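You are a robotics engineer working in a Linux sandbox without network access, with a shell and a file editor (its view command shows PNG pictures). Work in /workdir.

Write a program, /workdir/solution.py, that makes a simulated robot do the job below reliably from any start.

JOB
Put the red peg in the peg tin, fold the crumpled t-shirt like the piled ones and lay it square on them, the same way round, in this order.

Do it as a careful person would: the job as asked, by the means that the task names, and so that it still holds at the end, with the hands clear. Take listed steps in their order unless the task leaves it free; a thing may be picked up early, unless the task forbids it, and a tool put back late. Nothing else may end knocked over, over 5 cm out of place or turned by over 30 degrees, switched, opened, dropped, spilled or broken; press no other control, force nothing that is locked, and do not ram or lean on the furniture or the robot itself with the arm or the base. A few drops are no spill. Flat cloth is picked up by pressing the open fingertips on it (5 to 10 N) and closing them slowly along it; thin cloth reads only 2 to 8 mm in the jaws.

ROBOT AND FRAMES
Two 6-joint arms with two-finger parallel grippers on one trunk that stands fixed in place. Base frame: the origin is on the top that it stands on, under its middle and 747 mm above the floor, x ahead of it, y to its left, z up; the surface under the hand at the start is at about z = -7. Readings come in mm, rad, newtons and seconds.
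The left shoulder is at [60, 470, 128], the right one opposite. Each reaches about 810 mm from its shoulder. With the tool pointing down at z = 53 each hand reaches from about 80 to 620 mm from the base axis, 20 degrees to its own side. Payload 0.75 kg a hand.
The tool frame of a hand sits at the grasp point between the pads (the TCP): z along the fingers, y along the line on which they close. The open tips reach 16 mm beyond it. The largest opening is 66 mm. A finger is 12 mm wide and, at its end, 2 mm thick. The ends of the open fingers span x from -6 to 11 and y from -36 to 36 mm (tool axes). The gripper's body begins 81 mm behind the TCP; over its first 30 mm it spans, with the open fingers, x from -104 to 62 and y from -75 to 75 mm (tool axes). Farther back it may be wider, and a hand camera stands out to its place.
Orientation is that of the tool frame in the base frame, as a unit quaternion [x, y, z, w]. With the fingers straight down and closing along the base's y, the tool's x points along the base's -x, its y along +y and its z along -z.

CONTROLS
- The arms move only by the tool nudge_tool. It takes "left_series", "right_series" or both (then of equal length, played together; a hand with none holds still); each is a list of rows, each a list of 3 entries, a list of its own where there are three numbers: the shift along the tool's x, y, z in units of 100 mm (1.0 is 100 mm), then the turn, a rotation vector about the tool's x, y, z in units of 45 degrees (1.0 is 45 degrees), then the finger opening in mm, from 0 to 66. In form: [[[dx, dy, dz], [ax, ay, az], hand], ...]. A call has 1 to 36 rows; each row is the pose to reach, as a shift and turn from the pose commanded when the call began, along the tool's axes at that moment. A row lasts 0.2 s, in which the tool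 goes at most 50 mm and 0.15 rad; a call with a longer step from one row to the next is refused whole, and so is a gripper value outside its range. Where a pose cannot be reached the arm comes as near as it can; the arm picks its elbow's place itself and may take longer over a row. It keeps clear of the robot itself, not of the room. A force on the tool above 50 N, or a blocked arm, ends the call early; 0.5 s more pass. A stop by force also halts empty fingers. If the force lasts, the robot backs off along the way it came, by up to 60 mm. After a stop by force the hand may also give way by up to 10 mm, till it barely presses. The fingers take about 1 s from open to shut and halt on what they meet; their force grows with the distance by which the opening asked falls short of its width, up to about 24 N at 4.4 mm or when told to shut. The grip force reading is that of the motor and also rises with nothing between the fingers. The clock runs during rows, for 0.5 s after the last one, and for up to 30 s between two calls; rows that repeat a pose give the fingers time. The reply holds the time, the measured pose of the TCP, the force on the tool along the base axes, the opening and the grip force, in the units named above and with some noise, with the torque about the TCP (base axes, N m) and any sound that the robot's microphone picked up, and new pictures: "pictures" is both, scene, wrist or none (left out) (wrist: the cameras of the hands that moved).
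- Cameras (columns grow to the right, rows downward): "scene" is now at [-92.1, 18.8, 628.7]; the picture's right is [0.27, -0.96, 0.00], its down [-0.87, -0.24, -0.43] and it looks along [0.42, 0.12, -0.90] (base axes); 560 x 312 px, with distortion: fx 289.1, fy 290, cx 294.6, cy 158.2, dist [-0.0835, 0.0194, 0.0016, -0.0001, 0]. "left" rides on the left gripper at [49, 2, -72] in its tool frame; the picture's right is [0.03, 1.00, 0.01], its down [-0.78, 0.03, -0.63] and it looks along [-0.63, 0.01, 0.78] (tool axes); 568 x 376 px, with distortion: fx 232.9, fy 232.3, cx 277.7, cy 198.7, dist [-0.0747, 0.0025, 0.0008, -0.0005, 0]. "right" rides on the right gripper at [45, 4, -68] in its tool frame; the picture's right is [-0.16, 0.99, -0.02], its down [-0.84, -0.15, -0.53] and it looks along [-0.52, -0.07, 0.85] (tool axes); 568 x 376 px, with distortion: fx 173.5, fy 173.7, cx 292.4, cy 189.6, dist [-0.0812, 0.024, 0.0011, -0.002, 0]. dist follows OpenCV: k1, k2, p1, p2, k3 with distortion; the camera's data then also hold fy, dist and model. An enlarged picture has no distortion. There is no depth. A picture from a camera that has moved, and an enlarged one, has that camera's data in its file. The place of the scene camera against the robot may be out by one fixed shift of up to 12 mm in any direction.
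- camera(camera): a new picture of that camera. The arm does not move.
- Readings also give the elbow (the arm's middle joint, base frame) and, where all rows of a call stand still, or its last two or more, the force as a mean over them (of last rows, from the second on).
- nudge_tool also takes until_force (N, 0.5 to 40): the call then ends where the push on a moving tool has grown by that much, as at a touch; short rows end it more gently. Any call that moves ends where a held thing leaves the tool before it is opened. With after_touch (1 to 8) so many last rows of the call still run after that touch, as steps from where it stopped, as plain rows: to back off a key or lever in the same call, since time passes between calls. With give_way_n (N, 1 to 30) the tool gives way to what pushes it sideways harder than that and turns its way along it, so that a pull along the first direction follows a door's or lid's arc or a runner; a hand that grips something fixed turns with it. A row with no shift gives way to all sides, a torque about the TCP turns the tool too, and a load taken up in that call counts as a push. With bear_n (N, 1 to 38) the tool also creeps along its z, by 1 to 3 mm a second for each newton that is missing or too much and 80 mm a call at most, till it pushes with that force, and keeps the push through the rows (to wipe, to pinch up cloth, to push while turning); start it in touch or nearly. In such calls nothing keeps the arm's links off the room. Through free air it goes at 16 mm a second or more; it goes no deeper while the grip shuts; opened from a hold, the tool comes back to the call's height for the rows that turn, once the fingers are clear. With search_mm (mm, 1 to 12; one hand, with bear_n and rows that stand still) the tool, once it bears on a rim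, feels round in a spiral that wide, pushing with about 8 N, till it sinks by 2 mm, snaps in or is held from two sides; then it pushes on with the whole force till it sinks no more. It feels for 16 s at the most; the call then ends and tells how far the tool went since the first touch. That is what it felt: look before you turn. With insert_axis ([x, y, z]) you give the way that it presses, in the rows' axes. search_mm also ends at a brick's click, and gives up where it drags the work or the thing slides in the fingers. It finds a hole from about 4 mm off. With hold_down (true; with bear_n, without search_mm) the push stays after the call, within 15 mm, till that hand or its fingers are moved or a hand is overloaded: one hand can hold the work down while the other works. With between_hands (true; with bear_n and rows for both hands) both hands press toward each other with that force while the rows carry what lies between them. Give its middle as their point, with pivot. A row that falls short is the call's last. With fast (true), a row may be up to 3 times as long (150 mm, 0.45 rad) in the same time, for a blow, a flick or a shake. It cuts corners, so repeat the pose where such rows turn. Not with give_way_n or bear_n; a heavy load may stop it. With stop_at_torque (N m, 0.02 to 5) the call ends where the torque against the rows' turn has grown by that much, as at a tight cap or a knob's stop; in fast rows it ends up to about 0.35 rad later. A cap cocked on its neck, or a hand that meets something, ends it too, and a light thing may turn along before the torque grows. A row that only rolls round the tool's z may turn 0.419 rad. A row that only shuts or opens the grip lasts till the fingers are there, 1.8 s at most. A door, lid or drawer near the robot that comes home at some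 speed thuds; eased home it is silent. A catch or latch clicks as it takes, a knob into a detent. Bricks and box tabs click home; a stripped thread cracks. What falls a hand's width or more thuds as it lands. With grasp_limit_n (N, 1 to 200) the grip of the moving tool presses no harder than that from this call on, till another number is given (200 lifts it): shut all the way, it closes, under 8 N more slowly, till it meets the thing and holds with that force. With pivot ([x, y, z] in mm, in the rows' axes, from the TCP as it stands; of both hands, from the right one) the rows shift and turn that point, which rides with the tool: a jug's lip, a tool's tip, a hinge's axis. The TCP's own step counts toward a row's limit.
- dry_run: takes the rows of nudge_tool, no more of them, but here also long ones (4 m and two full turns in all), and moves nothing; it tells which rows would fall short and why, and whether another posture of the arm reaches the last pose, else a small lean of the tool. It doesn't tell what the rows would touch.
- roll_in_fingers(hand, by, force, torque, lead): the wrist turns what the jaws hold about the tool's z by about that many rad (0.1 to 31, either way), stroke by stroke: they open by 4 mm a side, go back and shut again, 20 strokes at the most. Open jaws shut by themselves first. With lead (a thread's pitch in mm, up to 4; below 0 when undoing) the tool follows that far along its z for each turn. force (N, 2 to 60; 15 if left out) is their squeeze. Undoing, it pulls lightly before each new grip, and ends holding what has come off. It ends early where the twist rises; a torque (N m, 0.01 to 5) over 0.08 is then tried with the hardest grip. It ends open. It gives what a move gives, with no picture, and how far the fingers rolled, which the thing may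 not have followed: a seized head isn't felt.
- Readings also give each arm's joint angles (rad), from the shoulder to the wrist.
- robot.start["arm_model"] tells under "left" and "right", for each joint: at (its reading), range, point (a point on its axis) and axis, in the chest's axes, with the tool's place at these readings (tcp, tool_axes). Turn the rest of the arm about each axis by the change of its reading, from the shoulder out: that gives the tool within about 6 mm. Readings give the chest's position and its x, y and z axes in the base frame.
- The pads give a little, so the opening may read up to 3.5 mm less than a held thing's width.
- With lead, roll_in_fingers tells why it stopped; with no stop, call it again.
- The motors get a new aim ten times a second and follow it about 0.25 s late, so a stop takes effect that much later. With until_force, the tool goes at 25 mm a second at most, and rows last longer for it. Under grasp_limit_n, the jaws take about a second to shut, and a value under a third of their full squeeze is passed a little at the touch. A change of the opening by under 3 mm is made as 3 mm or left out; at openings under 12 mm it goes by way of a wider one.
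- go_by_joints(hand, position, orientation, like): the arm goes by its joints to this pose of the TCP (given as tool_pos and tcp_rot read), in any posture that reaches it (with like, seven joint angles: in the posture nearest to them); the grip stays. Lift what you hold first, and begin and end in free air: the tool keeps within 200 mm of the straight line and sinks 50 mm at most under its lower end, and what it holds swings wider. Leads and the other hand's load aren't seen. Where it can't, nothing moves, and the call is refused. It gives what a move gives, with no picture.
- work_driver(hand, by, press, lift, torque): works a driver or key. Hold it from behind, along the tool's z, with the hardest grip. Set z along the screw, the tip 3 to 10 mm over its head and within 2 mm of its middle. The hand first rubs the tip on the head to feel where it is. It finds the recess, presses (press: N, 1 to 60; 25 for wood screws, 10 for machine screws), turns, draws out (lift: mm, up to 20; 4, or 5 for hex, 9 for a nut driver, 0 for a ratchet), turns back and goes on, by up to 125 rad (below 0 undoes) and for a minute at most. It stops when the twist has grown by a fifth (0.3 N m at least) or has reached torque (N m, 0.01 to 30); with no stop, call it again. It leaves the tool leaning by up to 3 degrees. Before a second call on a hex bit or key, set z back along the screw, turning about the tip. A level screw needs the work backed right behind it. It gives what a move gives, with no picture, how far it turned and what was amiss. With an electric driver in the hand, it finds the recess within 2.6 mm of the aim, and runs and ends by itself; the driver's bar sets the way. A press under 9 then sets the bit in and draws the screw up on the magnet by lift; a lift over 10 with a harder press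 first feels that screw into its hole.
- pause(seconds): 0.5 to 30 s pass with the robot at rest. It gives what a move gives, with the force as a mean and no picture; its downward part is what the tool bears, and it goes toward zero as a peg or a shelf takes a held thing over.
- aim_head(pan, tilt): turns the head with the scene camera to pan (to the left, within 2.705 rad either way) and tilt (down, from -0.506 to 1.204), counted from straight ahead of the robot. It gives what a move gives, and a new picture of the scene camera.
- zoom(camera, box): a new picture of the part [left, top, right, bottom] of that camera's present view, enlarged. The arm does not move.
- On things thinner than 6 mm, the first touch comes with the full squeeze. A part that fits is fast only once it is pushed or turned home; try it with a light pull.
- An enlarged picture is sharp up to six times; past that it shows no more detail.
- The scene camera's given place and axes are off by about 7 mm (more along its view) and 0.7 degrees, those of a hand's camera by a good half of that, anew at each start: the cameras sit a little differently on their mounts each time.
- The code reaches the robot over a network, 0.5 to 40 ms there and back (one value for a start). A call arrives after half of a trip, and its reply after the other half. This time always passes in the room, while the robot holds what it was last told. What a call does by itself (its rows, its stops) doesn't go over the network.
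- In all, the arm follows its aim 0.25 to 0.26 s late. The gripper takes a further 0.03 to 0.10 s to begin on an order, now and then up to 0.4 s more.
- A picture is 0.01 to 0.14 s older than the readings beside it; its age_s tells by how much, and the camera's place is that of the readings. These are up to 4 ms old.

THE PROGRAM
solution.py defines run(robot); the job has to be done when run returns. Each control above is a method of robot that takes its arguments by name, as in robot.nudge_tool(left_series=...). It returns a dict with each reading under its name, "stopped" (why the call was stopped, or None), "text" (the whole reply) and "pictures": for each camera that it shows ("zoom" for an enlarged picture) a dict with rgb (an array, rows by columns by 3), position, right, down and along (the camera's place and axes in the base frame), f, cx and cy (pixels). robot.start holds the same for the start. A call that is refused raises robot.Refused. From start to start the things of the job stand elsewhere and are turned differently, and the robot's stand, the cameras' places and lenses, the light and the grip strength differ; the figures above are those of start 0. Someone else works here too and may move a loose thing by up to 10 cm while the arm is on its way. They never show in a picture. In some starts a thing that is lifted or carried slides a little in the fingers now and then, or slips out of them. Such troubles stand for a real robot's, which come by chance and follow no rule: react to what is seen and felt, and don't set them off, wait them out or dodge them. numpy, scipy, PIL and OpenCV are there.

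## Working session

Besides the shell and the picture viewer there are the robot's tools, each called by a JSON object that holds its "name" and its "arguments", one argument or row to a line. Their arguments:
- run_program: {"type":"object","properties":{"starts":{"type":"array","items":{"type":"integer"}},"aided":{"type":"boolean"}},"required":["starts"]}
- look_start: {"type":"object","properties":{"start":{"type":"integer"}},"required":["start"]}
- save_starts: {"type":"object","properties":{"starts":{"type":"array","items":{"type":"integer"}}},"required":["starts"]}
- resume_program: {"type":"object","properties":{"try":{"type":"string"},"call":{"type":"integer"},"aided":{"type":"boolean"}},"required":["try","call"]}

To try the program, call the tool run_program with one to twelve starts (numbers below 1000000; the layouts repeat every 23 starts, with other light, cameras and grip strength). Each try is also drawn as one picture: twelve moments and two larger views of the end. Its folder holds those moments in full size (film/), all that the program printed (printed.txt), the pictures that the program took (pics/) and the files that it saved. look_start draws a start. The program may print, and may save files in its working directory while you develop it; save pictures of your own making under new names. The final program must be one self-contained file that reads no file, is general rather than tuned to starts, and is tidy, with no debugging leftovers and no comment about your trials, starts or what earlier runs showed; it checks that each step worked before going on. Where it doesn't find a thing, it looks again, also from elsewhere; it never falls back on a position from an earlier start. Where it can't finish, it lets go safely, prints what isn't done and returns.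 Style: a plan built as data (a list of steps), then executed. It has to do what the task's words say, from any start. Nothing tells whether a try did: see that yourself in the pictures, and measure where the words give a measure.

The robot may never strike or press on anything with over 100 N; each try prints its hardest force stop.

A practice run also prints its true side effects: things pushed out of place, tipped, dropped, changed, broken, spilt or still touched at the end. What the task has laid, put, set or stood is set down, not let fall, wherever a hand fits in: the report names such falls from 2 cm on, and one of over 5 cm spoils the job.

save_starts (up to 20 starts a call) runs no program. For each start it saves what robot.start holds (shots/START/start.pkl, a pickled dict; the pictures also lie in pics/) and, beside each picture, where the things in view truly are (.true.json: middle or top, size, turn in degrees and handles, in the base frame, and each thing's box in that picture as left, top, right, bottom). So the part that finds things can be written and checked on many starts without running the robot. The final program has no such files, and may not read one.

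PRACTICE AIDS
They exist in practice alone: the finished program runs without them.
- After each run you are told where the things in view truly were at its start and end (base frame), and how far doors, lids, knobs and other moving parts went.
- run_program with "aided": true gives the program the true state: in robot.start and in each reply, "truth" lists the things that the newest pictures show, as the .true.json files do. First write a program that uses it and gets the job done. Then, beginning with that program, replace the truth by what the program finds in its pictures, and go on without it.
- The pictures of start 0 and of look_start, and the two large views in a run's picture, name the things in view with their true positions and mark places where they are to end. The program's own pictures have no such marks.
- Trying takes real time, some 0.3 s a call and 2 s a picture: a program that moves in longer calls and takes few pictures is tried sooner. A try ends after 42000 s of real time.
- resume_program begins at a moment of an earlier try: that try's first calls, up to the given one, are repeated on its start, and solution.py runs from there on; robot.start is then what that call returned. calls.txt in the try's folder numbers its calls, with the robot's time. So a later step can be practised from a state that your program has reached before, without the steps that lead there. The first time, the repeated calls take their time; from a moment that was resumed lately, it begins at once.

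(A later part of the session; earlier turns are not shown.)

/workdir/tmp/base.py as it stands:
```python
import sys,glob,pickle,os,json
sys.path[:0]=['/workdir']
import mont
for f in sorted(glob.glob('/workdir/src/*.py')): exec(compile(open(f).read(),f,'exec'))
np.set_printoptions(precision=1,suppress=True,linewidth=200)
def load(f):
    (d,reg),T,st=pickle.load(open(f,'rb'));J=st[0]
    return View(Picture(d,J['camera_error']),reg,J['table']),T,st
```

```bash
cd /workdir && cat src/30_things.py src/40_job.py
```

```text
# ---------------------------------------------------------------- things on the table

GRID = 1.5  # mm to a cell of the view from above
PEG_SIZE = (70.0, 20.0)
TRUNK_FOOT, ARM_FEET = 66.0, 325.0  # the robot's own feet end and begin this far from its middle
TIN_HEIGHT, PILE_HEIGHT, BASKET_HEIGHT, PEG_HEIGHT = 34.0, 41.0, 74.0, 16.0


class View:
    """A region ((x, y) low and high) of the table as one picture shows it."""

    def __init__(self, picture, region, table):
        self.picture, self.table, self.low = picture, table, vec(*region[0])
        self.xy = np.dstack(np.meshgrid(*(np.arange(a, b, GRID) for a, b in zip(*region)), indexing="ij"))
        self.red, self.green, self.blue = channels(picture)
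        rows, columns = self.red.shape
        seen = picture.on_level(np.dstack(np.meshgrid(np.arange(columns), np.arange(rows))), table)
        self.within = ((seen > region[0]) & (seen < region[1])).all(-1)

    def above(self, image, height):
        """An image of the picture's size, seen from above as if it all lay at this height."""
        points = np.dstack([self.xy, np.full(self.xy.shape[:2], self.table + height)])
        return cv2.remap(image.astype(np.float32), self.picture.project(points).astype(np.float32),
                         None, cv2.INTER_LINEAR)

    def footprints(self, mask, *heights):
        """Outlines (x, y) of the masked things, whose sides are upright between these heights."""
        cells = np.all([self.above(mask, height) > 0.5 for height in heights], axis=0)
        return [self.low + GRID * patch[:, ::-1] for patch in patches(cells)]

    def closed(self, mask, gap):
        """The mask with its gaps of up to about so many mm filled."""
        radius = int(np.ceil(gap * self.picture.focal[0] / 1440))
        return cv2.morphologyEx(mask.astype(np.uint8), cv2.MORPH_CLOSE, disc(radius))

    def standing_out(self, tint, by):
        """Convex patches that have this much more of a tint than the table."""
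        mask = self.closed(self.within & (tint > np.median(tint[self.within]) + by), 9)
        return filled(mask.shape, [cv2.convexHull(patch) for patch in patches(mask)])

    def patch_like(self, tint, size, *heights):
        """Outline of the most tinted patch of about this length and width, or None."""
        def misfit(outline):
            return np.linalg.norm(vec(*Box.around(outline)[2:]) - size)

        found = [outline for by in (1.2, 0.9, 0.7, 0.55, 0.42, 0.3, 0.22, 0.15)
                 for outline in self.footprints(self.standing_out(tint, by), *heights)[:3]]
        found = [outline for outline in found if misfit(outline) < 0.22 * size[0]]
        return min((o for o in found if depth_in(o, found[0].mean(0)) > 0), key=misfit, default=None)

    def cloth(self):
        """Pixels of the green shirts, with their prints."""
        over_red, over_both = self.green - self.red, 2 * self.green - self.red - self.blue
        mask = self.within & (over_red > 0.2) & (over_both > 0.25)
        if mask.any():
            mask = ((over_red > max(0.5 * np.median(over_red[mask]) - 0.09, 0.06))
                    & (over_both > 0.6 * np.median(over_both[mask]) - 0.14) & (self.green > self.blue - 0.12))
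        return filled(mask.shape, patches(cv2.morphologyEx(mask.astype(np.uint8), cv2.MORPH_OPEN, disc(1))))


def find_peg(view, tin):
    """The peg-sized bar outside the tin that is redder and more sharply drawn than the table, or None."""
    red, green, blue = (view.above(c - np.median(c[view.within]), 0.6 * PEG_HEIGHT)
                        for c in (view.red, view.green, view.blue))
    warm = (red - green > -0.25) & (2 * green - red - blue < 0.25) & (red > -1.2)
    warm = cv2.erode(cv2.morphologyEx(warm.astype(np.float32), cv2.MORPH_CLOSE, disc(4)), disc(3))
    warm *= (np.linalg.norm(view.xy, axis=-1) > TRUNK_FOOT) & (np.abs(view.xy[..., 1]) < ARM_FEET)
    warm *= (tin.beyond(view.xy) > 3) & (view.above(view.cloth(), 8) < 0.5)

    def relief(image, cells):
        return image - cv2.GaussianBlur(image * warm, (0, 0), cells) / (cv2.GaussianBlur(warm, (0, 0), cells) + 1e-3)

    redness = np.maximum(relief(red - green, 20) + 0.3 * np.minimum(relief(red, 20), 0), 0)
    marks = warm * np.minimum(redness + 1.6 * np.maximum(np.abs(relief(green, 3)) - 0.03, 0), 0.4)
    cells = np.dstack(np.mgrid[-36:37, -36:37]) * GRID
    best, peg = 0.15, None
    for yaw in range(0, 180, 5):
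        beyond = Box(0, yaw, *PEG_SIZE).beyond(cells)
        inner, ring = np.clip(0.5 - beyond / 4, 0, 1), (beyond > 3) & (beyond < 13)
        fits = cv2.filter2D(marks, -1, inner / inner.sum() - 1.3 * ring / ring.sum(), borderType=cv2.BORDER_CONSTANT)
        _, fit, _, (column, row) = cv2.minMaxLoc(fits)
        if fit > best:
            best, peg = fit, Box(view.xy[row, column], yaw, *PEG_SIZE)
    find_peg.best = best  # DEV
    return peg


def find_tin(view):
    outline = view.patch_like(1.6 * view.green - view.blue, (141, 76), 0, TIN_HEIGHT + 1)
    return None if outline is None else Box.around(outline)


def red_area_in(view, tin):
    """How much red (square mm) shows in the mouth of the tin."""
    red = (view.red - view.green > 0.25) & (view.red + 0.5 * view.blue - 1.5 * view.green > 0.15)
    return ((view.above(red, TIN_HEIGHT) > 0.5) & (tin.beyond(view.xy) < -8)).sum() * GRID**2


def free_place_in(view, tin):
    """A place in the tin, away from the blue pegs that lie there already."""
    taken = tin.local(view.xy[(tin.beyond(view.xy) < 0) & (view.above(view.blue - view.red, PEG_HEIGHT) > 0.1)])
    return tin.point(*(-np.clip(taken.mean(0), (-14, -10), (14, 10)))) if len(taken) else tin.centre


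def find_basket(view):
    outlines = view.footprints(view.standing_out(view.blue - view.cloth(), 0.45), BASKET_HEIGHT)
    return outlines[0] if outlines else None


def find_pile(view):
    for outline in view.footprints(view.cloth(), 8, PILE_HEIGHT - 6):
        box = Box.around(outline)
        if 190 < box.length < 290 and 150 < box.width < 240 and area(outline) > 0.85 * box.length * box.width:
            return box
    return None


def loose_cloth(view, pile, *heights):
    """Outlines of the cloth that is not the pile."""
    mask = view.cloth()
    grown = pile._replace(length=pile.length + 22, width=pile.width + 18).outline
    corners = view.picture.project(np.array([at(xy, view.table + z) for xy in grown for z in (5, PILE_HEIGHT)]))
    cv2.fillPoly(mask, [cv2.convexHull(corners.astype(np.int32))], 0)
    return [outline for outline in view.footprints(view.closed(mask, 16), *heights) if area(outline) > 500]


def find_print(view, outline, height):
    """The middle of the pale print on the chest within this outline, or None."""
    cells = np.round((outline - view.low) / GRID).astype(np.int32)[:, ::-1]
    inside = cv2.erode(filled(view.xy.shape[:2], [cells]), disc(10)) > 0
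    if not inside.any():
        return None
    tint, light = view.above(view.red - view.blue, height), view.above(view.red, height)
    pale = inside & (tint > np.median(tint[inside]) + 0.12) & (light > np.median(light[inside]) + 0.2)
    pale = cv2.morphologyEx(pale.astype(np.uint8), cv2.MORPH_OPEN, disc(1))
    groups = [(pale & filled(pale.shape, [patch])) > 0 for patch in patches(cv2.dilate(pale, disc(10)))]
    ink = view.xy[max(groups, key=np.sum, default=pale > 0)]
    return ink.mean(0) if len(ink) * GRID**2 > 2000 else None


def extent(points, start, end, share=50):
    """How far points (place, reach) typically reach between two places; nan where there are none."""
    slices = [points[(points[:, 0] >= a) & (points[:, 0] < a + 5), 1] for a in np.arange(start, end, 5)]
    reaches = [s.max() for s in slices if s.size]
    return np.percentile(reaches, share) if reaches else np.nan


class Shape:
    """Cloth in the axes of a frame: u from the collar toward the hem, v to the left."""

    def __init__(self, outlines, frame):
        self.points = frame.local(np.vstack(outlines))

    def side(self, hand, start, end, share=50):
        """How far the cloth reaches to one side between two values of u."""
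        return extent(self.points * (1, SIDE[hand]), start, end, share)

    def end(self, way, start, end, share=50):
        """The u of the far (way 1) or near (way -1) end between two values of v."""
        return way * extent(self.points[:, ::-1] * (1, way), min(start, end), max(start, end), share)

    def corner(self, hand):
        """The u of a far corner and how far it lies to its side, from the edges that meet there."""
        end, out = self.points[np.argmax(self.points @ direction(SIDE[hand] * 40))] * (1, SIDE[hand])
        for _ in range(2):
            end = self.end(1, SIDE[hand] * (out - 45), SIDE[hand] * (out - 12))
            out = self.side(hand, end - 45, end - 12)
        return end, out


def tips_of(outline, reach=45.0):
    """Corners that stick out of an outline, as (point, outward direction, angle in degrees)."""
    way = np.r_[0, np.cumsum(np.linalg.norm(np.diff(outline, axis=0), axis=1))]
    line = np.column_stack([np.interp(np.arange(0, way[-1], 2.0), way, c) for c in outline.T])
    span = int(reach / 2)
    before, after = np.roll(line, span, axis=0) - line, np.roll(line, -span, axis=0) - line
    angle = np.abs(wrap(heading(before.T) - heading(after.T)))
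    tips = []
    for i in np.argsort(angle):
        inward = unit(before[i] + after[i])
        if (angle[i] < 130 and depth_in(outline, line[i] + 10 * inward) > 0
                and all(np.linalg.norm(line[i] - tip.point) > 0.8 * reach for tip in tips)):
            tips.append(Tip(line[i], -inward, angle[i]))
    return tips


Tip = namedtuple("Tip", "point outward angle")


# ---------------------------------------------------------------- looking and handling

HEAD = (0.0, 1.19)  # pan and tilt that show the whole table
OTHER_HEADS = ((0.5, 1.1), (-0.5, 1.1), (0.0, 0.9))
TABLE = ((-140, -380), (590, 380))
PEG_REGION = ((20, -380), (520, 240))
BASKET_REGION = ((150, 150), (590, 650))
SIGHTINGS = {"left": ((500, 170), (380, 60), (230, -15), (210, 190)),
             "right": ((500, -200), (360, -60), (230, 15), (150, -230))}
FREE_SPOT = (270, 130)
BARE_SPOTS = ((450, 150), (500, 200), (400, 50), (320, -20), (370, 230))


class Job:
    """What the robot knows of the room, and the moves that the steps share."""

    def __init__(self, robot):
        self.robot, self.arms = robot, Arms(robot)
        self.camera_error = np.zeros(6)
        self.head = self.overview = None
        self.table = -5.0
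        self.tin = self.pile = self.basket = self.shirt = None
        self.lift_side = None  # once the shirt has been laid out: the hand on whose side to lift it again

    def turn_head(self, head):
        if head != self.head:
            self.head = head
            self.overview = self.robot.aim_head(pan=head[0], tilt=head[1])["pictures"]["scene"]

    def picture_of(self, points):
        """An enlarged picture that takes in these points."""
        pixels = Picture(self.overview, self.camera_error).project(np.array(points, float))
        low, high, whole = pixels.min(0), pixels.max(0), vec(*self.overview["rgb"].shape[1::-1])
        size = whole * np.clip(((high - low) / whole).max(), 1 / 6, 0.99)
        corner = np.clip((low + high - size) / 2, 0, whole - size - 0.01)
        zoom = self.robot.zoom(camera="scene", box=np.r_[corner, corner + size].tolist())
        return Picture(zoom["pictures"]["zoom"], self.camera_error)

    def view(self, region, head=HEAD):
        self.turn_head(head)
        xs, ys = zip(*region)
        return View(self.picture_of([(x, y, self.table + 10) for x in xs for y in ys]), region, self.table)

    def seek(self, name, find, region):
        """Find a thing in a region; failing that, look again with the hands away and the head turned."""
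        thing = find(self.view(region))
        for head in (HEAD,) + OTHER_HEADS:
            if thing is None:
                self.park()
                thing = find(self.view(TABLE, head))
        if thing is None:
            raise Trouble(f"cannot see {name}")
        return thing

    def above(self, xy, height):
        return at(xy, self.table + height)

    def park(self, hands=HANDS):
        """Raise the hands and take them to the sides, out of the view."""
        arms = self.arms
        arms.move({h: [arms.leaning(h, at(arms.aim[h].tip, max(arms.aim[h].tip[2], 150))),
                       arms.leaning(h, (300, SIDE[h] * 440, 190))] for h in hands})

    def hover(self, ways, height, clearance=60.0):
        """Bring the fingertips down to `height` over the given poses, making up for the arms' lag."""
        arms = self.arms
        if not arms.move({h: [w._replace(tip=w.tip + (height + clearance) * UP), Way(w.tip + (height + 10) * UP)]
                          for h, w in ways.items()}):
            raise Miss("a hand did not get to its place")
        arms.move({h: Way(w.tip + height * UP - arms.lag(h), arms.aim[h].rot * arms.rot(h).inv() * arms.aim[h].rot)
                   for h, w in ways.items()})

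    def lower(self, hand, height):
        """Sink gently to this height over the table, or until something is met; gives the height reached."""
        arms = self.arms
        for _ in range(2):
            left = arms.tip(hand)[2] - self.table - height
            if left > 1.5:
                arms.move({hand: Way(arms.aim[hand].tip - left * UP)}, speed=25, until_force=6)
        return arms.tip(hand)[2] - self.table

    def pinch(self, ways, outlines=None, thickness=(1, 1), steps=np.zeros((2, 2)), force=7, stages=8):
        """Press the open fingertips on the cloth, shut them and lift a little; gives where each hand took hold.

        More force and more stages of shutting take up more layers. A hand whose bite is thinner than its
        `thickness` lets go and tries again, one of its `steps` further on.
        """
        arms, todo, places = self.arms, ways, {}
        self.hover(ways, 8)
        if outlines:
            self.check_unmoved(outlines)
        for tries_left in (3, 2, 1, 0):
            for hand, way in todo.items():
                arms.bear(hand, rows=force + 2, force=force)
                places[hand] = way.tip[:2]
            arms.move({h: [Way(opening=o) for o in np.linspace(w.opening, 0, stages + 1)[1:]] for h, w in todo.items()})
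            arms.move({h: Way(arms.aim[h].tip + 28 * UP) for h in todo}, speed=60)
            log('   bite', tries_left, {h: arms.opening(h) for h in todo})  # DEV
            todo = {h: todo[h]._replace(tip=todo[h].tip + at(step, 0))
                    for h, least, step in zip(HANDS, thickness, steps) if h in todo and arms.opening(h) < least}
            if not todo or not tries_left:
                break
            for hand in todo:
                arms.bear(hand)
            arms.move({h: Way(opening=w.opening) for h, w in todo.items()})
            self.hover(todo, 8, 20)
            force += 1
        if not all(map(self.holds, ways)):
            raise Miss("the fingers did not take up the cloth")
        return places

    def check_unmoved(self, outlines):
        """Check that the shirt shows nowhere but within the outlines that it had."""
        for outline in loose_cloth(self.view(around(outlines[0].mean(0), 330)), self.pile, 6)[:1]:
            if np.percentile([max(depth_in(old, point) for old in outlines) for point in outline[::8]], 12) < -14:
                raise Miss("the shirt has moved")

    def holds(self, hand):
        return self.arms.aim[hand].opening == 0 and self.arms.opening(hand) > 0.6

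    def check_hold(self, hands):
        for hand in hands:
            if not self.holds(hand):
                raise Trouble(f"the {hand} hand has no hold")

    def guide(self, ways, as_measured=False, **options):
        """Go through waypoints, making up for the arms' usual sag, or for the one that they have now."""
        arms = self.arms
        return arms.move({h: [way._replace(tip=way.tip - arms.lag(h)[2] * UP) if as_measured else arms.upheld(h, way)
                              for way in ways[h]] for h in ways}, **options)

    def carry(self, ways, **options):
        """Move with something in the hands and check that it is still there."""
        arrived = self.guide(ways, **options)
        self.check_hold(ways)
        if not arrived:
            raise Trouble("a move was cut short")

    def let_go(self):
        """Set down whatever the hands hold, and take them away."""
        arms = self.arms
        raised = [h for h in HANDS if self.holds(h) and arms.tip(h)[2] > self.table + 45]
        for hand in sorted(HANDS, key=lambda h: (h in raised, h == "left")):
            if raised[:1] == [hand]:
                self.guide({hand: [arms.leaning(hand, at(arms.aim[hand].tip, max(arms.aim[hand].tip[2], 300))),
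                                   arms.leaning(hand, at(FREE_SPOT, 380)), arms.leaning(hand, self.above(FREE_SPOT, 80))]})
                self.lower(hand, 5)
            elif self.holds(hand) and hand not in raised:
                self.lower(hand, 8)
            arms.grip([hand], min(arms.opening(hand) + 20, WIDE))
            self.park([hand])


def around(xy, reach):
    return xy - reach, xy + reach


# ---------------------------------------------------------------- steps: getting ready

def calibrate(job):
    """Sight the shut fingertips to learn how far camera and arms are out."""
    arms, sights = job.arms, []
    job.turn_head(HEAD)
    arms.grip(HANDS, 0)
    job.park()
    for hand, spots in SIGHTINGS.items():
        for i, spot in enumerate(spots):
            sight = at(spot, 120) - job.overview["position"]
            slant = np.degrees(np.arccos(-unit(sight)[2]))
            rot = pointing(heading(sight) - SIDE[hand] * 20 * (i % 2), max(54 - slant, 0), heading(sight) + 180)
            arms.move({hand: Way(at(spot, 120), rot)})
            tip = arms.tip(hand)
            picture = job.picture_of([tip + (x, y, 0) for x in (-55, 55) for y in (-55, 55)])
            pixel, fit = find_fingertips(picture, tip, arms.rot(hand))
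            if fit > 0.5:
                sights.append((HANDS.index(hand), tip, picture.data, pixel))
        job.park([hand])

    def misses(x):
        return np.array([Picture(data, x[:6]).on_level(pixel, tip[2]) - tip[:2] - x[6:].reshape(2, 2)[k]
                         for k, tip, data, pixel in sights]).reshape(-1, 2)

    usual = vec(9, 9, 11, 0.012, 0.012, 0.012, 4, 2, 4, 2)
    error = least_squares(lambda x: np.r_[misses(x).ravel() / 2, x / usual], 0 * usual, x_scale=usual, loss="soft_l1").x
    if (np.linalg.norm(misses(error), axis=1) < 6).sum() < 5:
        raise Trouble("the fingertips were not seen clearly")
    job.camera_error = error[:6]
    for hand, shift in zip(HANDS, error[6:].reshape(2, 2)):
        arms.correct(hand, at(shift, 0))


def survey(job):
    """Find the things that stand on the table."""
    job.tin = job.seek("the peg tin", find_tin, PEG_REGION)
    job.pile = job.seek("the pile", find_pile, TABLE)
    job.pile = find_pile(job.view(around(job.pile.centre, 165))) or job.pile
    job.basket = find_basket(job.view(BASKET_REGION))


def feel_table(job):
    """Touch the table on a bare spot to learn its height."""
    arms, view = job.arms, job.view(TABLE)
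    things = view.footprints(view.cloth(), 0) + [box.outline for box in (job.tin, find_peg(view, job.tin)) if box]
    things += [job.basket] if job.basket is not None else []
    spot = min(BARE_SPOTS, key=lambda xy: max((depth_in(thing, xy) for thing in things), default=0))
    job.hover({"left": Way(job.above(spot, 0), pointing(arms.bearing("left", spot)), 0)}, 20, 110)
    arms.bear("left", rows=16)
    if abs(arms.tip("left")[2] - job.table) > 17:
        raise Trouble("the table was not felt where it should be")
    job.table = arms.tip("left")[2]
    job.park(["left"])


# ---------------------------------------------------------------- steps: the peg

def peg_holds(job, peg, place):
    """A hand and its orientations to take the peg, to carry it and to lay it lengthwise in the tin."""
    tilts = sorted(((lean, cant) for lean in range(0, 41, 5) for cant in range(-20, 21, 5)),
                   key=lambda tilt: tilt[0] + 3 * abs(tilt[1]))
    for lean, cant in tilts:
        for hand in ("right", "left"):
            def rots(xy, axis):
                yaws = sorted((axis, axis + 180), key=lambda yaw: abs(wrap(yaw - job.arms.bearing(hand, xy) / 2)))
                poses = [turn(yaw) * Rotation.from_euler("x", cant, degrees=True) * pointing(0, lean) for yaw in yaws]
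                return [rot for rot in poses if all(job.arms.reaches(hand, job.above(xy, z), rot) for z in (0, 150))]

            take, lay = rots(peg.centre, peg.yaw), rots(place, job.tin.yaw)
            if take and lay:
                return hand, take[0], job.arms.leaning(hand, job.above(place, 150)).rot, lay[0]
    raise Trouble("the red peg is out of reach")


def stow_peg(job):
    """Set the red peg down in the tin."""
    arms = job.arms
    if peg_is_stowed(job):
        return
    peg = job.seek("the red peg", lambda view: find_peg(view, job.tin), PEG_REGION)
    log("peg", peg, find_peg.best)  # DEV
    hand, take, bring, lay = peg_holds(job, peg, job.tin.centre)
    arms.move({hand: Way(job.above(peg.centre, 150), take, 46)})
    again = find_peg(job.view(around(peg.centre, 150)), job.tin)
    log("peg", again, find_peg.best)  # DEV
    if again and np.linalg.norm(again.centre - peg.centre) > 20:
        raise Trouble("the red peg has moved")
    job.hover({hand: Way(job.above(peg.centre, 0))}, 24, 20)
    if job.lower(hand, 3) > PEG_HEIGHT - 4:
        raise Trouble("the fingers came down on something")
    arms.grip([hand], 0)
    job.check_hold([hand])
    grasp_height = arms.tip(hand)[2] - job.table
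    job.carry({hand: [Way(job.above(peg.centre, 110)), Way(job.above(job.tin.centre, 150), bring), Way(rot=lay)]})

    view = job.view(around(job.tin.centre, 170))
    job.tin = find_tin(view) or job.tin
    place = job.above(free_place_in(view, job.tin), grasp_height)
    job.hover({hand: Way(place)}, TIN_HEIGHT + 8, 30)
    job.lower(hand, grasp_height + 5)
    arms.grip([hand], arms.opening(hand) + 10)
    arms.move({hand: Way(arms.aim[hand].tip + 80 * UP)})
    job.park([hand])
    if not peg_is_stowed(job):
        raise Trouble("the red peg is not in the tin")


def peg_is_stowed(job):
    job.tin = job.seek("the peg tin", find_tin, PEG_REGION)
    return red_area_in(job.view(around(job.tin.centre, 110)), job.tin) > 130
```

```bash
cd /workdir && cat src/50_spread.py src/60_fold.py src/70_plan.py dev/dbg.py dev/f3.py mk.sh
```

```text
# ---------------------------------------------------------------- steps: spreading the shirt

HALF_LENGTH, HALF_BODY, HALF_SPAN = 222.0, 155.0, 235.0  # of the spread shirt
WORK_REGION = ((30, -220), (615, 420))


def see_shirt(job, *heights, region=WORK_REGION):
    view = job.view(region)
    outlines = loose_cloth(view, job.pile, *heights)
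    top(view, traceback.extract_stack()[-2].name, lines=outlines)  # DEV
    if not outlines:
        raise Trouble("cannot see the shirt")
    return outlines


def clear_frame(job, wish, shifts, yaws, places, widths, way=(0, 1)):
    """The frame near `wish` in which cloth of these half widths at these places keeps off other things."""
    things = [(job.tin.outline, 3.0), (job.pile.outline, 2.0)] + [(job.basket, 1.0)] * (job.basket is not None)
    border = [(u, side * np.interp(u, places, widths))
              for u in range(places[0], places[-1], 12) for side in (-1, -0.5, 0, 1)]

    def cost(frame):
        points = [frame.point(*uv) for uv in border]
        overlap = sum(weight * max(0, *(depth_in(thing, p) + 10 for p in points)) for thing, weight in things)
        return overlap + 0.8 * abs(frame.yaw - wish.yaw) + 0.25 * np.linalg.norm(frame.centre - wish.centre)

    return min((Box(wish.centre + shift * vec(*way), wish.yaw + yaw) for shift in shifts for yaw in yaws), key=cost)


def level_grip(job, hand, xy, yaw, opening, wish=0):
    """A pose whose fingertips close level with the table, across `yaw`, leaning about as wished."""
    for lean in sorted(range(-44, 45, 4), key=lambda lean: abs(lean - wish)):
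        if all(job.arms.reaches(hand, job.above(xy, z), pointing(yaw, lean)) for z in (-5, 70)):
            return Way(job.above(xy, 0), pointing(yaw, lean), opening)
    return Way(job.above(xy, 0), job.arms.leaning(hand, job.above(xy, 70)).rot, opening)


def both_hands(job, half, path):
    """Ways for two hands that stay `half` either side of the shirt's axis, through (u, height, least lean, yaw)."""
    return {h: [job.arms.leaning(h, job.above(job.shirt.point(u, SIDE[h] * half), z), yaw, lean)
                for u, z, lean, yaw in path] for h in HANDS}


def best_tip(tips, merit):
    if not tips:
        raise Trouble("no tip of the shirt sticks out")
    return max(tips, key=lambda tip: merit(tip.point))


def take_sleeves(job):
    """Lift the heap by the tip that sticks out most; the opposite sleeve then trails on the table."""
    arms = job.arms
    outlines = see_shirt(job, 8, region=TABLE)
    middle = middle_of(outlines[0])
    toward = direction(-45 if job.lift_side is None else job.shirt.yaw + 90 * SIDE[job.lift_side])
    tip = best_tip(tips_of(outlines[0]), lambda p: np.linalg.norm(p - middle) + 0.4 * (p - middle) @ toward)
    yaw = wrap(heading(tip.outward) + 30, 180) - 30
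    job.pinch({"left": level_grip(job, "left", tip.point - 25 * tip.outward, yaw, 40)}, outlines,
              force=V.get('lforce', 7), stages=V.get('lstages', 8))
    twist = V.get('twist', 0)
    job.carry({"left": [arms.leaning("left", job.above(tip.point + (20, 20), 150), yaw),
                        arms.leaning("left", (300, 120, 362), -30, 30), arms.leaning("left", (400, 90, 510), twist, 50),
                        arms.leaning("left", (415, 90, 455), twist, 50), arms.leaning("left", (500, 120, 319), twist, 45)]})
    tips = [t for t in tips_of(see_shirt(job, 8, region=((200, -80), (560, 300)))[0], 60) if t.point[0] < 500]
    tip = best_tip(tips, lambda p: p @ direction(155 if job.lift_side is None else 175))
    hangs_long = tip.point[0] < 385
    job.lift_side = "left" if hangs_long and job.lift_side != "left" else "right"
    log('tips', tips, tip.point)  # DEV
    yaw = np.clip(heading(-tip.outward), 20, 90)
    job.pinch({"right": level_grip(job, "right", tip.point - 22 * tip.outward, yaw, 38)}, force=5, stages=1)


def lay_by_sleeves(job):
    """Stretch the shirt between its sleeves and draw it onto the table, so that its hem lies flat."""
    job.shirt = clear_frame(job, Box(vec(200, 70), 0), range(-40, 120, 5), (0, 4, 8, 12),
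                            (-50, 40, 55, 300), (HALF_SPAN, HALF_SPAN, HALF_BODY + 10, HALF_BODY + 10))
    job.carry(both_hands(job, 200, [(340, 364, 45, None), (272, 270, 30, None), (150, 132, 10, None),
                                    (68, 54, 0, None), (0, 44, 0, None)]))
    job.arms.grip(HANDS, 40)
    job.park()


def lay_by_hem(job):
    """Lift the shirt by the corners of its hem and lay it out flat on its other face, collar ahead."""
    arms, frame = job.arms, job.shirt
    outlines = see_shirt(job, 3)
    shape = Shape(outlines[:1], frame)
    corners = {h: frame.point(*vec(*shape.corner(h)) * (1, SIDE[h])) for h in HANDS}
    hem = corners["left"] - corners["right"]
    log('hem', corners, np.linalg.norm(hem))  # DEV
    if not 270 < np.linalg.norm(hem) < 350:
        raise Trouble("the hem does not lie open")
    yaw = heading(hem) - 90
    inset, bite = 22, 42
    job.pinch({h: level_grip(job, h, Box(corners[h], yaw).point(-24, -SIDE[h] * inset), yaw, bite) for h in HANDS},
              outlines, (2.6, 2.6), [-7 * direction(yaw)] * 2)
    half = HALF_BODY + V.get('hemx', 8) - inset - bite / 2
    job.carry(both_hands(job, half, [(210, 250, 10, frame.yaw), (110, 478, 55, frame.yaw)]))
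    job.shirt = clear_frame(job, Box(vec(345, 95), 0), range(-50, 70, 5), (-4, 0, 4),
                            (-215, 25, 45, 130, 200), (HALF_BODY + 10, HALF_BODY + 10, 210, 220, 110))
    a = job.shirt.yaw
    far = min(190, 190 - 0.9 * (job.shirt.point(190, 0)[1] - 130))
    log('lane', job.shirt, far)  # DEV
    job.carry(both_hands(job, half, [(far - 12, 470, 60, a)]), speed=150)
    top(job.view(WORK_REGION), 'hemhang')  # DEV
    job.carry(both_hands(job, half, [(far, 428, 60, a), (far - 40, 395, 50, a), (-12, 212, 10, a),
                                     (-160, 62, 0, a), (-218, 20, 0, a)]))
    arms.grip(HANDS, 22)
    arms.move({h: Way(arms.aim[h].tip + at(SIDE[h] * 22 * job.shirt.axes[1], 4)) for h in HANDS})
    job.park()


# ---------------------------------------------------------------- steps: folding

STIFF = 18.0  # how far pinched cloth stands out of the jaws before it hangs
PRINT_TO_FOLD, PRINT_TO_COLLAR = 93.0, 133.0


def see_face(job, height):
    """Outline of the shirt that lies face up, and the middle of its print."""
    view = job.view(WORK_REGION)
    outlines = loose_cloth(view, job.pile, height)[:1]
    chest = find_print(view, outlines[0], height + 4) if outlines else None
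    top(view, traceback.extract_stack()[-2].name, lines=outlines)  # DEV
    job.lift_side = "right" if chest is None else "left"
    if chest is None:
        raise Trouble("the shirt does not lie face up")
    return outlines, chest


def crease_hold(job, hand, point, yaw, lean, roll=0.0, stiff=STIFF):
    """A pose that holds a crease along `yaw` and lets the cloth hang from `point`; None if out of reach.

    The hand rolls about the crease, and gives up some of its lean along it, as little as reach and trunk allow.
    """
    tilts = [(l, r) for l in range(-40, 41, 8) for r in range(-100, 101, 5)]
    for l, r in sorted(tilts, key=lambda t: 5 * (t[0] - lean) ** 2 + (t[1] - roll) ** 2):
        rot = Rotation.from_rotvec(np.radians(r) * at(direction(yaw), 0)) * pointing(yaw, l)
        tip = point - stiff * (UP + rot.apply(UP)) * (1, 1, 0.3)
        if job.arms.reaches(hand, tip, rot) and trunk_gap(tip, rot) > 14:
            return Way(tip, rot)
    return None


def nearest_hold(job, hand, point, *how):
    """A crease hold at `point`, or as little nearer to the shoulder as it takes."""
    back = unit(at(job.arms.shoulder[hand] - point, 0))
    for short in range(0, 70, 5):
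        way = crease_hold(job, hand, point + short * back, *how)
        if way:
            if short: log('short', hand, short)  # DEV
            return way
    raise Trouble(f"the {hand} hand cannot reach {np.round(point)}")


def fold_in_half(job):
    """Lift the shirt by its waist and lay it down so that the lower half trails under the upper."""
    arms, bite, inset = job.arms, V.get('wbite', 46), 27
    outlines, chest = see_face(job, 3)
    flat = Box(chest, job.shirt.yaw)
    for _ in range(2):
        shape = Shape(outlines, flat)
        hips = flat.point(-170, (shape.side("left", -230, -110) - shape.side("right", -230, -110)) / 2)
        flat = Box(chest, heading(chest - hips))
    shape = Shape(outlines, flat)
    left, right = (shape.side(h, -125, -75) for h in HANDS)
    if not 235 < left + right < 350:
        raise Trouble("the shirt does not lie flat")
    flat = flat._replace(centre=flat.point(-PRINT_TO_FOLD - 8, (left - right) / 2))
    half = (left + right) / 2 - inset
    job.shirt = flat  # DEV
    profile(job, Shape(outlines, flat))  # DEV
    job.pinch({h: level_grip(job, h, flat.point(0, SIDE[h] * half), flat.yaw - SIDE[h] * 90, bite, 8) for h in HANDS},
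              outlines, (2.6, 2.6))

    job.shirt = goal = clear_frame(job, Box(vec(225, 35), 50), range(0, 31, 5), (0, 3),
                                   (-5, 20, 120, 220), (HALF_BODY + 5, 200, HALF_SPAN, HALF_BODY), (-1, 1))
    run_up = V.get('run', 265)
    between = Box((flat.centre + goal.point(run_up, 0)) / 2, (flat.yaw + goal.yaw) / 2)

    def ways(path):
        return {h: [nearest_hold(job, h, job.above(frame.point(u, SIDE[h] * half), z), frame.yaw - SIDE[h] * 90, 8)
                    for frame, u, z in path] for h in HANDS}

    job.carry(ways([(flat, 0, 120)]), speed=170)  # DEV
    wide = np.clip(HALF_BODY + V.get('waistx', 8) - inset, half + 5, half + 24)
    for half in np.r_[np.arange(half + 4, wide - 1, 4), wide]:  # DEV
        job.carry(ways([(flat, 0, 120)]))  # DEV
        log('   stretch', round(left + right), round(half), round(np.linalg.norm(arms.tip('left') - arms.tip('right')) / 2), [arms.opening(h) for h in HANDS], round(arms.reading['right_contact_force'][1] - arms.reading['left_contact_force'][1], 1))  # DEV
    job.carry(ways([(flat, 0, 120), (flat, 0, 250), (between, 0, 262), (goal, run_up + 4, 250)]), speed=170)
    top(job.view(WORK_REGION), 'halfhang')  # DEV
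    job.carry(ways([(goal, run_up, 212), (goal, run_up - 75, 175), (goal, 120, 98), (goal, 60, 38), (goal, bite / 2 - 4, 10)]), speed=150)
    arms.grip(HANDS, 20)
    arms.move({h: Way(arms.aim[h].tip + at(-22 * goal.axes[0], 14)) for h in HANDS}, speed=100)
    job.park()


def smooth_shoulders(job):
    """Draw the sleeves of the halved shirt apart, which takes the pleats out of its shoulders."""
    if not V.get('smooth'): return  # DEV
    frame, outlines = job.shirt, see_shirt(job, 6)
    out = {h: Shape(outlines[:1], frame).side(h, 115, 150) for h in HANDS}
    job.pinch({h: level_grip(job, h, frame.point(132, SIDE[h] * (out[h] - 20)), frame.yaw, 36) for h in HANDS},
              outlines, force=5, stages=1)
    pull = {h: np.clip(232 - out[h], 5, 35) for h in HANDS}
    log('   pull', pull)  # DEV
    job.guide({h: [Way(job.above(frame.point(132 + pull[h] / 3, SIDE[h] * (out[h] - 30 + pull[h])), z)) for z in (30, 12)]
               for h in HANDS}, speed=80)
    job.arms.grip(HANDS, 24)
    job.park()


def lay_on_pile(job):
    """Lift the halved shirt along its left crease and drape it on the pile, both sides trailing under."""
    arms, bite, crease = job.arms, V.get('bite', 50), V.get('crease', 102)
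    job.pile = find_pile(job.view(around(job.pile.centre, 165))) or job.seek("the pile", find_pile, TABLE)
    pile = job.pile._replace(yaw=wrap(job.pile.yaw, 180))
    pile = pile._replace(centre=pile.point(6, 0))
    outlines, chest = see_face(job, 6)
    shape = Shape(outlines, Box(chest, job.shirt.yaw))
    slope = (shape.end(-1, -115, -55) - shape.end(-1, 55, 115)) / 170
    shirt = Box(chest, job.shirt.yaw + np.degrees(slope))
    fold = Shape(outlines, shirt).end(-1, 60, 115)
    shirt = Box(shirt.point((fold + PRINT_TO_COLLAR) / 2, -2), shirt.yaw, PRINT_TO_COLLAR - fold)
    places = {"left": shirt.length / 2 - V.get('back', 50), "right": 20 - shirt.length / 2}
    leans = {"left": -24, "right": 24}
    log('places', places, shirt)  # DEV
    held = job.pinch({h: level_grip(job, h, shirt.point(places[h], crease), shirt.yaw, bite, leans[h]) for h in HANDS},
                     outlines, (4.4, 3.3), (-13 * shirt.axes[0], 3 * shirt.axes[0]))
    places = {h: shirt.local(held[h])[0] + SIDE[h] * V.get('spread', 8) / 2 for h in HANDS}

    def ways(path, stiff=STIFF):
        return {h: [nearest_hold(job, h, job.above(frame.point(places[h], v), PILE_HEIGHT + z), frame.yaw, leans[h],
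                                 rolls[i], stiff) for frame, v, z, *rolls in path] for i, h in enumerate(HANDS)}

    job.carry(ways([(shirt, 70, 90, 0, 0), (shirt, 30, 290, -20, 0), (Box(vec(265, -60), 35), 0, 345, -50, 0),
                    (Box(vec(210, pile.centre[1]), 5), 30, 350, -60, 0), (pile, 30, 355, -60, 0)]), speed=170)
    for k, D in enumerate(V['drapes']):  # DEV
        side, skew, behind, start = D.get('side', -44), D.get('skew', 11), D.get('behind', 8), D.get('start', 68)

        def askew(part):
            return Box(pile.point(-behind * part, 0), pile.yaw + skew * part)

        if k:
            job.carry(ways([(pile, 40, 110, -45, 0), (pile, 0, 230, -60, 0), (pile, 30, 365, -60, 0)]), speed=170)
        job.carry(ways([(pile, start, 365, -60, 0), (pile, start, 342, -60, 0)]), speed=120)
        top(job.view(around(pile.centre, 190)), 'over', 45, lines=[pile.outline])  # DEV
        job.carry(ways([(askew(0.3), start, 305 if start < 30 else 325, -60, 0), (askew(1), side, 235, -60, 0)]), speed=120, as_measured=True)
        job.carry(ways([(askew(1), side - 22, 185, -60, 0)]), speed=120, as_measured=True)
        top(job.view(around(pile.centre, 190)), 'down', 45, lines=[pile.outline])  # DEV
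        job.carry(ways([(askew(1), side - 22, 160, -60, 0), (askew(0.8), -48, 138, -55, 0), (askew(0.6), -26, 120, -50, 0),
                        (askew(0.4), 2, 94, -45, -10), (askew(0.2), 36, 65, -45, -20)]), speed=120, as_measured=True)
        job.carry(ways([(pile, V.get('end', 75), V.get('low', 26), -45, -35)], 0), speed=100)
        log('drape', D)  # DEV
        top(job.view(around(pile.centre, 190)), 'laid', 60, lines=[pile.outline])  # DEV
    arms.grip(HANDS, 20)
    job.guide(ways([(pile, V.get('end', 75) + 18, V.get('low', 26) + 24, -45, -30), (pile, 80, 90, -45, 0), (pile, 30, 140, -50, 0)], 0), speed=100)
    arms.move({"left": arms.leaning("left", (330, 60, 190)), "right": arms.leaning("right", (200, -200, 190))})
    job.park()
    top(job.view(around(pile.centre, 190)), 'final', 60, lines=[pile.outline])  # DEV


# ---------------------------------------------------------------- the plan

Step = namedtuple("Step", "do part again_from")
PEG, SHIRT = "putting the red peg in the tin", "folding the t-shirt onto the pile"
PLAN = [
    Step(calibrate, PEG, calibrate),
    Step(survey, PEG, survey),
    Step(feel_table, PEG, survey),
    Step(stow_peg, PEG, stow_peg),
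    Step(survey, SHIRT, survey),
    Step(take_sleeves, SHIRT, take_sleeves),
    Step(lay_by_sleeves, SHIRT, take_sleeves),
    Step(lay_by_hem, SHIRT, take_sleeves),
    Step(fold_in_half, SHIRT, take_sleeves),
    Step(smooth_shoulders, SHIRT, take_sleeves),
    Step(lay_on_pile, SHIRT, take_sleeves),
]
TRIES = 6  # for each step


def execute(job, plan):
    """Take the steps in turn, going back after trouble; gives the steps that are left undone."""
    place, failures = 0, Counter()
    while place < len(plan):
        step = plan[place]
        try:
            step.do(job)
            mark(job, step.do.__name__)  # DEV
            place += 1
        except (Trouble, job.robot.Refused) as trouble:
            print(f"{step.do.__name__}: {trouble}")
            log('TROUBLE', step.do.__name__, trouble)  # DEV
            job.let_go()
            failures[step] += 1
            if failures[step] == TRIES:
                break
            while not isinstance(trouble, Miss) and plan[place].do is not step.again_from:
                place -= 1
    return plan[place:]


def run(robot):
    for part in dict.fromkeys(step.part for step in execute(Job(robot), PLAN)):
        print("Not done:", part)

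import os,time,pickle,glob,traceback
np.set_printoptions(precision=1,suppress=True,linewidth=200)
T0=time.time();LOG=open('log.txt','w');TRUTH={};NCALL=[0];REC=[];JOB=[None];NS=[0]
START=int(os.getcwd().split('start')[-1].split('_')[0])
def log(*a): print(*a,file=LOG,flush=True)
class Spy:
    def __init__(s,r):
        s.r=r;s.Refused=r.Refused;s.start=r.start;s.note(r.start)
    def note(s,r):
        for t in r.get('truth',[]):
            if 'centre' in t: TRUTH[t['name']+('2' if t['name'].startswith('folded') and t['centre'][2]<16 else '')]=t
    def __getattr__(s,n):
        def f(**k):
            r=getattr(s.r,n)(**k);NCALL[0]+=1;s.note(r);J=JOB[0]
            if n in('nudge_tool','go_by_joints') and J:
                hs=[h for h in HANDS if h+'_series' in k or k.get('hand')==h];old=J.arms.reading;J.arms.reading=r
                ex=[l[:110] for l in r['text'].split('\n') if not l.startswith(('left_','right_','chest','head','t:','left joints','right joints','stops so'))]
                st=[f.name for f in traceback.extract_stack()[:-1] if f.name not in('play','move','<module>','run','go','_run_code','_run_module_code','run_path','_run_module_as_main')]
                log(f"#{NCALL[0]} t={r['t']}",'>'.join(st[-2:]),*[f"{h[0]}{J.arms.tip(h).round().astype(int)} o{r[h+'_opening']} F{np.round(r[h+'_contact_force']).astype(int)}" for h in hs],ex or '');J.arms.reading=old
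            return r
        return f
def shirt(): return TRUTH.get('green t-shirt')
def tshirt(msg=''):
    t=shirt()
    if t: log('   shirt',msg,np.array(t['own_corners']+[t['neck']]).astype(int).tolist(),t['lies_open'],t['top_z'])
def keep(name,obj):
    NS[0]+=1;pickle.dump((obj,dict(TRUTH),state(JOB[0])),open(f'k_{NS[0]:02d}_{name}.pkl','wb'))
def top(v,name,z=3,lines=(),pts=()):
    im=v.above(v.picture.rgb[:,:,::-1],z).astype('uint8');px=lambda q:np.round((np.asarray(q)[...,:2]-v.low)/GRID).astype('int32')[...,::-1]
    for a in range(-100,700,100):
        for c in range(-400,500,100): cv2.circle(im,px(vec(a,c)).tolist(),2 if a==300 or c==0 else 1,(255,255,0),-1)
    t=shirt()
    for q in (t['own_corners']+[t['neck']] if t else ()): cv2.circle(im,px(q).tolist(),2,(0,0,255),-1)
    for l in lines: cv2.polylines(im,[px(l)],True,(0,255,255),1)
    for q in pts: cv2.circle(im,px(q).tolist(),3,(255,0,255),1)
    keep(name,(v.picture.data,(v.low,v.xy[-1,-1]+1)));cv2.imwrite(f'top_{NS[0]:02d}_{name}.png',im[::-1,::-1]);tshirt(name)
def state(J):
    A=J.arms
    return ({k:(('Box',tuple(v)) if isinstance(v,Box) else v) for k,v in J.__dict__.items() if k not in('robot','arms')},{h:tuple(w) for h,w in A.aim.items()},A.offset,{k:v for k,v in A.reading.items() if k not in('pictures','truth')},NCALL[0])
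def mark(J,name):
    J.arms.reading=J.robot.pause(seconds=0.5);r=J.arms.reading
    pickle.dump(state(J),open('/workdir/aims/s%d_%.0f_%d.pkl'%(START,r['t']*10,time.time()*1000),'wb'));log(f'== {name}: resume at call {NCALL[0]} t={r["t"]} real={time.time()-T0:.0f}')
def begin(robot):
    robot=Spy(robot);r=robot.start
    if 'arm_model' not in r: r['arm_model']=pickle.load(open('/workdir/shots/0/start.pkl','rb'))['arm_model']
    J=JOB[0]=Job(robot)
    for f in sorted(glob.glob('/workdir/aims/s%d_*'%START),key=os.path.getmtime) if r['t']>0 else ():
        d,aim,off,q,n=pickle.load(open(f,'rb'))
        if abs(q['t']-r['t'])<0.35 and all(np.abs(np.array(q[h+'_tool_pos'])-r[h+'_tool_pos']).max()<1.5 for h in HANDS):
            J.__dict__.update({k:(Box(*v[1]) if isinstance(v,tuple) and len(v)==2 and isinstance(v[0],str) else v) for k,v in d.items()});J.arms.aim={h:Way(*w) for h,w in aim.items()};J.arms.offset=off;NCALL[0]=n;log('restored',n)
    return J
def go(J,*steps):
    for s in steps:
        for i in range(3):
            try: s(J);break
            except Trouble as e:
                print('TROUBLE',s.__name__,e);log('TROUBLE',s.__name__,e);mark(J,'trouble')
                if i==2 or max(J.arms.tip(h)[2] for h in HANDS)>40: return False
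                J.arms.grip(HANDS,30);J.park()
        mark(J,s.__name__)
    return True
V={}
def profile(job,shape):
    r=lambda x:int(round(x)) if np.isfinite(x) else -1
    us=range(int(shape.points[:,0].min()),int(shape.points[:,0].max())-15,30)
    log('   prof',np.round(job.shirt.centre),round(job.shirt.yaw,1),*[h[0]+str([r(shape.side(h,u,u+30)) for u in us]) for h in HANDS],*[str([r(shape.end(w,v-15,v+15)) for v in (130,90,53,0,-53,-90,-130)]) for w in (1,-1)])
def inspect(J):
    A=J.arms;P=J.pile._replace(yaw=wrap(J.pile.yaw,180));h='left';xy=vec(max(P.point(200,0)[0],200),P.centre[1]+170);b=heading(P.centre-xy)
    for lean in (65,70,60,75,55,50,40,35):
        if A.reaches(h,J.above(xy,115),pointing(b,lean,b)): break
    A.move({h:[Way(at(xy+(60,90),190),pointing(b+30,10,b),66),Way(J.above(xy+(20,20),150),pointing(b,lean,b)),Way(J.above(xy,115))]})
    d=J.robot.camera(camera=h)['pictures'][h];c=Picture(d).project(J.above(P.centre,50))
    c=np.clip(c,(140,93),(428,283))
    im=J.robot.zoom(camera=h,box=[c[0]-139,c[1]-92,c[0]+139,c[1]+92])['pictures']['zoom']['rgb']
    A.move({h:[Way(J.above(xy+(20,20),150)),Way(at(xy+(60,90),190),pointing(b+30,10,b))]});J.park([h])
    NS[0]+=1;cv2.imwrite(f'top_{NS[0]:02d}_side.png',cv2.resize(im[::-1,::-1,::-1],(420,278),interpolation=cv2.INTER_AREA))
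S=[367,379,340,362,460,480,483+18,483+11,483+22,483+17,483+4,483+5]
def run(robot):
    global TRIES
    TRIES=4
    i=S.index(START)
    V.update(smooth=i%2,waistx=(8,14)[i//2%2],twist=-30,drapes=[{}]);log(V)
    J=begin(robot)
    if not execute(J,PLAN): inspect(J)
cat src/[0-8]*.py dev/dbg.py dev/$1.py > solution.py; python3 -m py_compile solution.py
```

```bash
cd /workdir && cat ev.py ev6.py ev7.py; python3 ev.py 051
```

```text
exec(open('/workdir/tmp/base.py').read())
import re
for run in sys.argv[1:]:
  for d in sorted(glob.glob(f'/workdir/runs/{run}_start*'),key=lambda d:int(re.findall(r'start(\d+)',d)[0])):
    fs=sorted(glob.glob(d+'/k_*_final.pkl'))
    if not fs: continue
    v,T,st=load(fs[-1]);T0=load(sorted(glob.glob(d+'/k_*'))[0])[1]
    if 'green t-shirt' not in T: continue
    s,p,p0=T['green t-shirt'],T['folded green t-shirt'],T0['folded green t-shirt'];B=Box(vec(*p0['centre'][:2]),p0['yaw']+90)
    c=B.local(np.array(s['corners'])[:,:2]);c=np.array([c[np.argmax(c@k)] for k in((1,1),(1,-1),(-1,-1),(-1,1))]);seen=Box(*st[0]['pile'][1])
    i=lambda a:np.round(a).astype(int).tolist()
    print(d.split('/')[-1],'FL FR RR RL',i(c),'top',round(s['top_z']-p['foot_top_z'][1]),'neck',i(B.local(vec(*s['neck'][:2]))),'hem',i(B.local(np.array(s['own_corners'])[:2,:2])),'pile moved',i(B.local(vec(*p['centre'][:2]))),p['yaw']-p0['yaw'],'seen',i(B.local(seen.centre)),round(wrap(seen.yaw-B.yaw,180)),open(d+'/log.txt').readline().strip())
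import cv2,glob,mont,numpy as np,sys,re
# ev6 RUN cols scale name...   one tile per start with all pictures of these names
run,cols,sc=sys.argv[1],int(sys.argv[2]),float(sys.argv[3]);ims=[]
for d in sorted(glob.glob(f'runs/{run}_start*'),key=lambda d:open(d+'/log.txt').readline()):
    row=[]
    for n in sys.argv[4:]:
        for f in sorted(glob.glob(f'{d}/top_*_{n}.png')):
            a=cv2.imread(f)
            if a.shape[0]==254: a=a[18:238,35:220]
            row.append(cv2.resize(a,(a.shape[1]*220//a.shape[0],220),interpolation=cv2.INTER_AREA))
    if row: im=cv2.resize(np.hstack(row),None,fx=sc,fy=sc,interpolation=cv2.INTER_AREA);cv2.putText(im,d.split('start')[-1],(3,14),0,.5,(0,255,255));ims.append(im)
mont.mont(ims,'tmp/v.png',cols)
exec(open('/workdir/tmp/base.py').read())
# ev7 RUN name u0 u1 cols [mm/px] : pictures rectified in the shirt frame
ims=[];run,name,u0,u1,cols=sys.argv[1],sys.argv[2],*map(int,sys.argv[3:6]);g=float(sys.argv[6]) if len(sys.argv)>6 else 1.6
name,_,k=name.partition(':')
def rect(f,z):
    v,T,st=load(f);B=Box(*st[0]['shirt'][1]);U,W=np.meshgrid(np.arange(u1,u0,-g),np.arange(255,-255,-g),indexing='ij')
    P=np.dstack([B.centre+np.dstack([U,W])@B.axes,np.full(U.shape,v.table+z)])
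    return cv2.remap(v.picture.rgb[:,:,::-1].copy(),v.picture.project(P).astype('float32'),None,cv2.INTER_LINEAR)
for d in sorted(glob.glob(f'runs/{run}_start*'),key=lambda d:open(d+'/log.txt').readline()):
    fs=sorted(glob.glob(d+f'/k_*_{name}.pkl'))
    for f in (fs if k=='all' else fs[int(k or -1):][:1]):
        im=rect(f,5);cv2.putText(im,d.split('start')[-1],(3,14),0,.5,(0,255,255));ims.append(im)
mont.mont(ims,'tmp/v.png',cols)
051_start340 FL FR RR RL [[91, 95], [112, -77], [-94, -70], [-111, 79]] top 38 neck [99, 13] hem [[94, 54], [79, 14]] pile moved [0, 0] 0.0 seen [4, 0] 0 {'smooth': 0, 'waistx': 14, 'twist': -30, 'drapes': [{}]}
051_start362 FL FR RR RL [[87, 116], [120, -97], [-94, -79], [-114, 71]] top 45 neck [113, 33] hem [[70, 65], [65, 18]] pile moved [0, 0] 0.0 seen [6, 1] 0 {'smooth': 1, 'waistx': 14, 'twist': -30, 'drapes': [{}]}
051_start367 FL FR RR RL [[114, 87], [103, -77], [-95, -81], [-95, 85]] top 55 neck [79, -7] hem [[111, 32], [89, -21]] pile moved [0, 0] 0.0 seen [-1, 2] 0 {'smooth': 0, 'waistx': 8, 'twist': -30, 'drapes': [{}]}
051_start379 FL FR RR RL [[87, 97], [104, -62], [-90, -67], [-114, 104]] top 44 neck [88, 21] hem [[80, 55], [71, 14]] pile moved [0, 0] 0.0 seen [-2, -3] 1 {'smooth': 1, 'waistx': 8, 'twist': -30, 'drapes': [{}]}
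051_start460 FL FR RR RL [[107, 98], [127, -49], [-95, -33], [-102, 99]] top 59 neck [100, 15] hem [[88, 25], [104, 15]] pile moved [0, 0] 0.0 seen [2, 2] 0 {'smooth': 0, 'waistx': 8, 'twist': -30, 'drapes': [{}]}
051_start480 FL FR RR RL [[92, 90], [96, -94], [-107, -70], [-112, 86]] top 38 neck [96, 1] hem [[84, 38], [75, 3]] pile moved [0, 0] 0.0 seen [0, 0] 0 {'smooth': 1, 'waistx': 8, 'twist': -30, 'drapes': [{}]}
051_start487 FL FR RR RL [[76, 87], [103, -81], [-145, -98], [-112, 78]] top 44 neck [78, 22] hem [[-68, -56], [-130, 17]] pile moved [0, 0] 0.0 seen [-1, -10] 0 {'smooth': 0, 'waistx': 14, 'twist': -30, 'drapes': [{}]}
051_start494 FL FR RR RL [[89, 98], [107, -54], [-104, -55], [-111, 98]] top 40 neck [93, 24] hem [[88, 44], [64, 20]] pile moved [0, 0] 0.0 seen [2, -2] 0 {'smooth': 1, 'waistx': 14, 'twist': -30, 'drapes': [{}]}
051_start500 FL FR RR RL [[90, 93], [114, -84], [-103, -89], [-107, 73]] top 45 neck [103, 8] hem [[87, 61], [56, 11]] pile moved [0, 0] 0.0 seen [3, 2] 0 {'smooth': 1, 'waistx': 8, 'twist': -30, 'drapes': [{}]}
051_start501 FL FR RR RL [[74, 92], [107, -67], [-96, -78], [-116, 78]] top 57 neck [91, -15] hem [[82, 53], [45, 32]] pile moved [0, 0] 0.0 seen [3, 0] 0 {'smooth': 0, 'waistx': 14, 'twist': -30, 'drapes': [{}]}
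051_start505 FL FR RR RL [[90, 95], [108, -67], [-116, -60], [-94, 97]] top 53 neck [104, 2] hem [[84, 41], [26, 47]] pile moved [0, 0] 0.0 seen [1, 3] 0 {'smooth': 0, 'waistx': 8, 'twist': -30, 'drapes': [{}]}
```

```bash
cd /workdir && python3 ev6.py 051 3 1.0 final side
```

```text
(no output)
```

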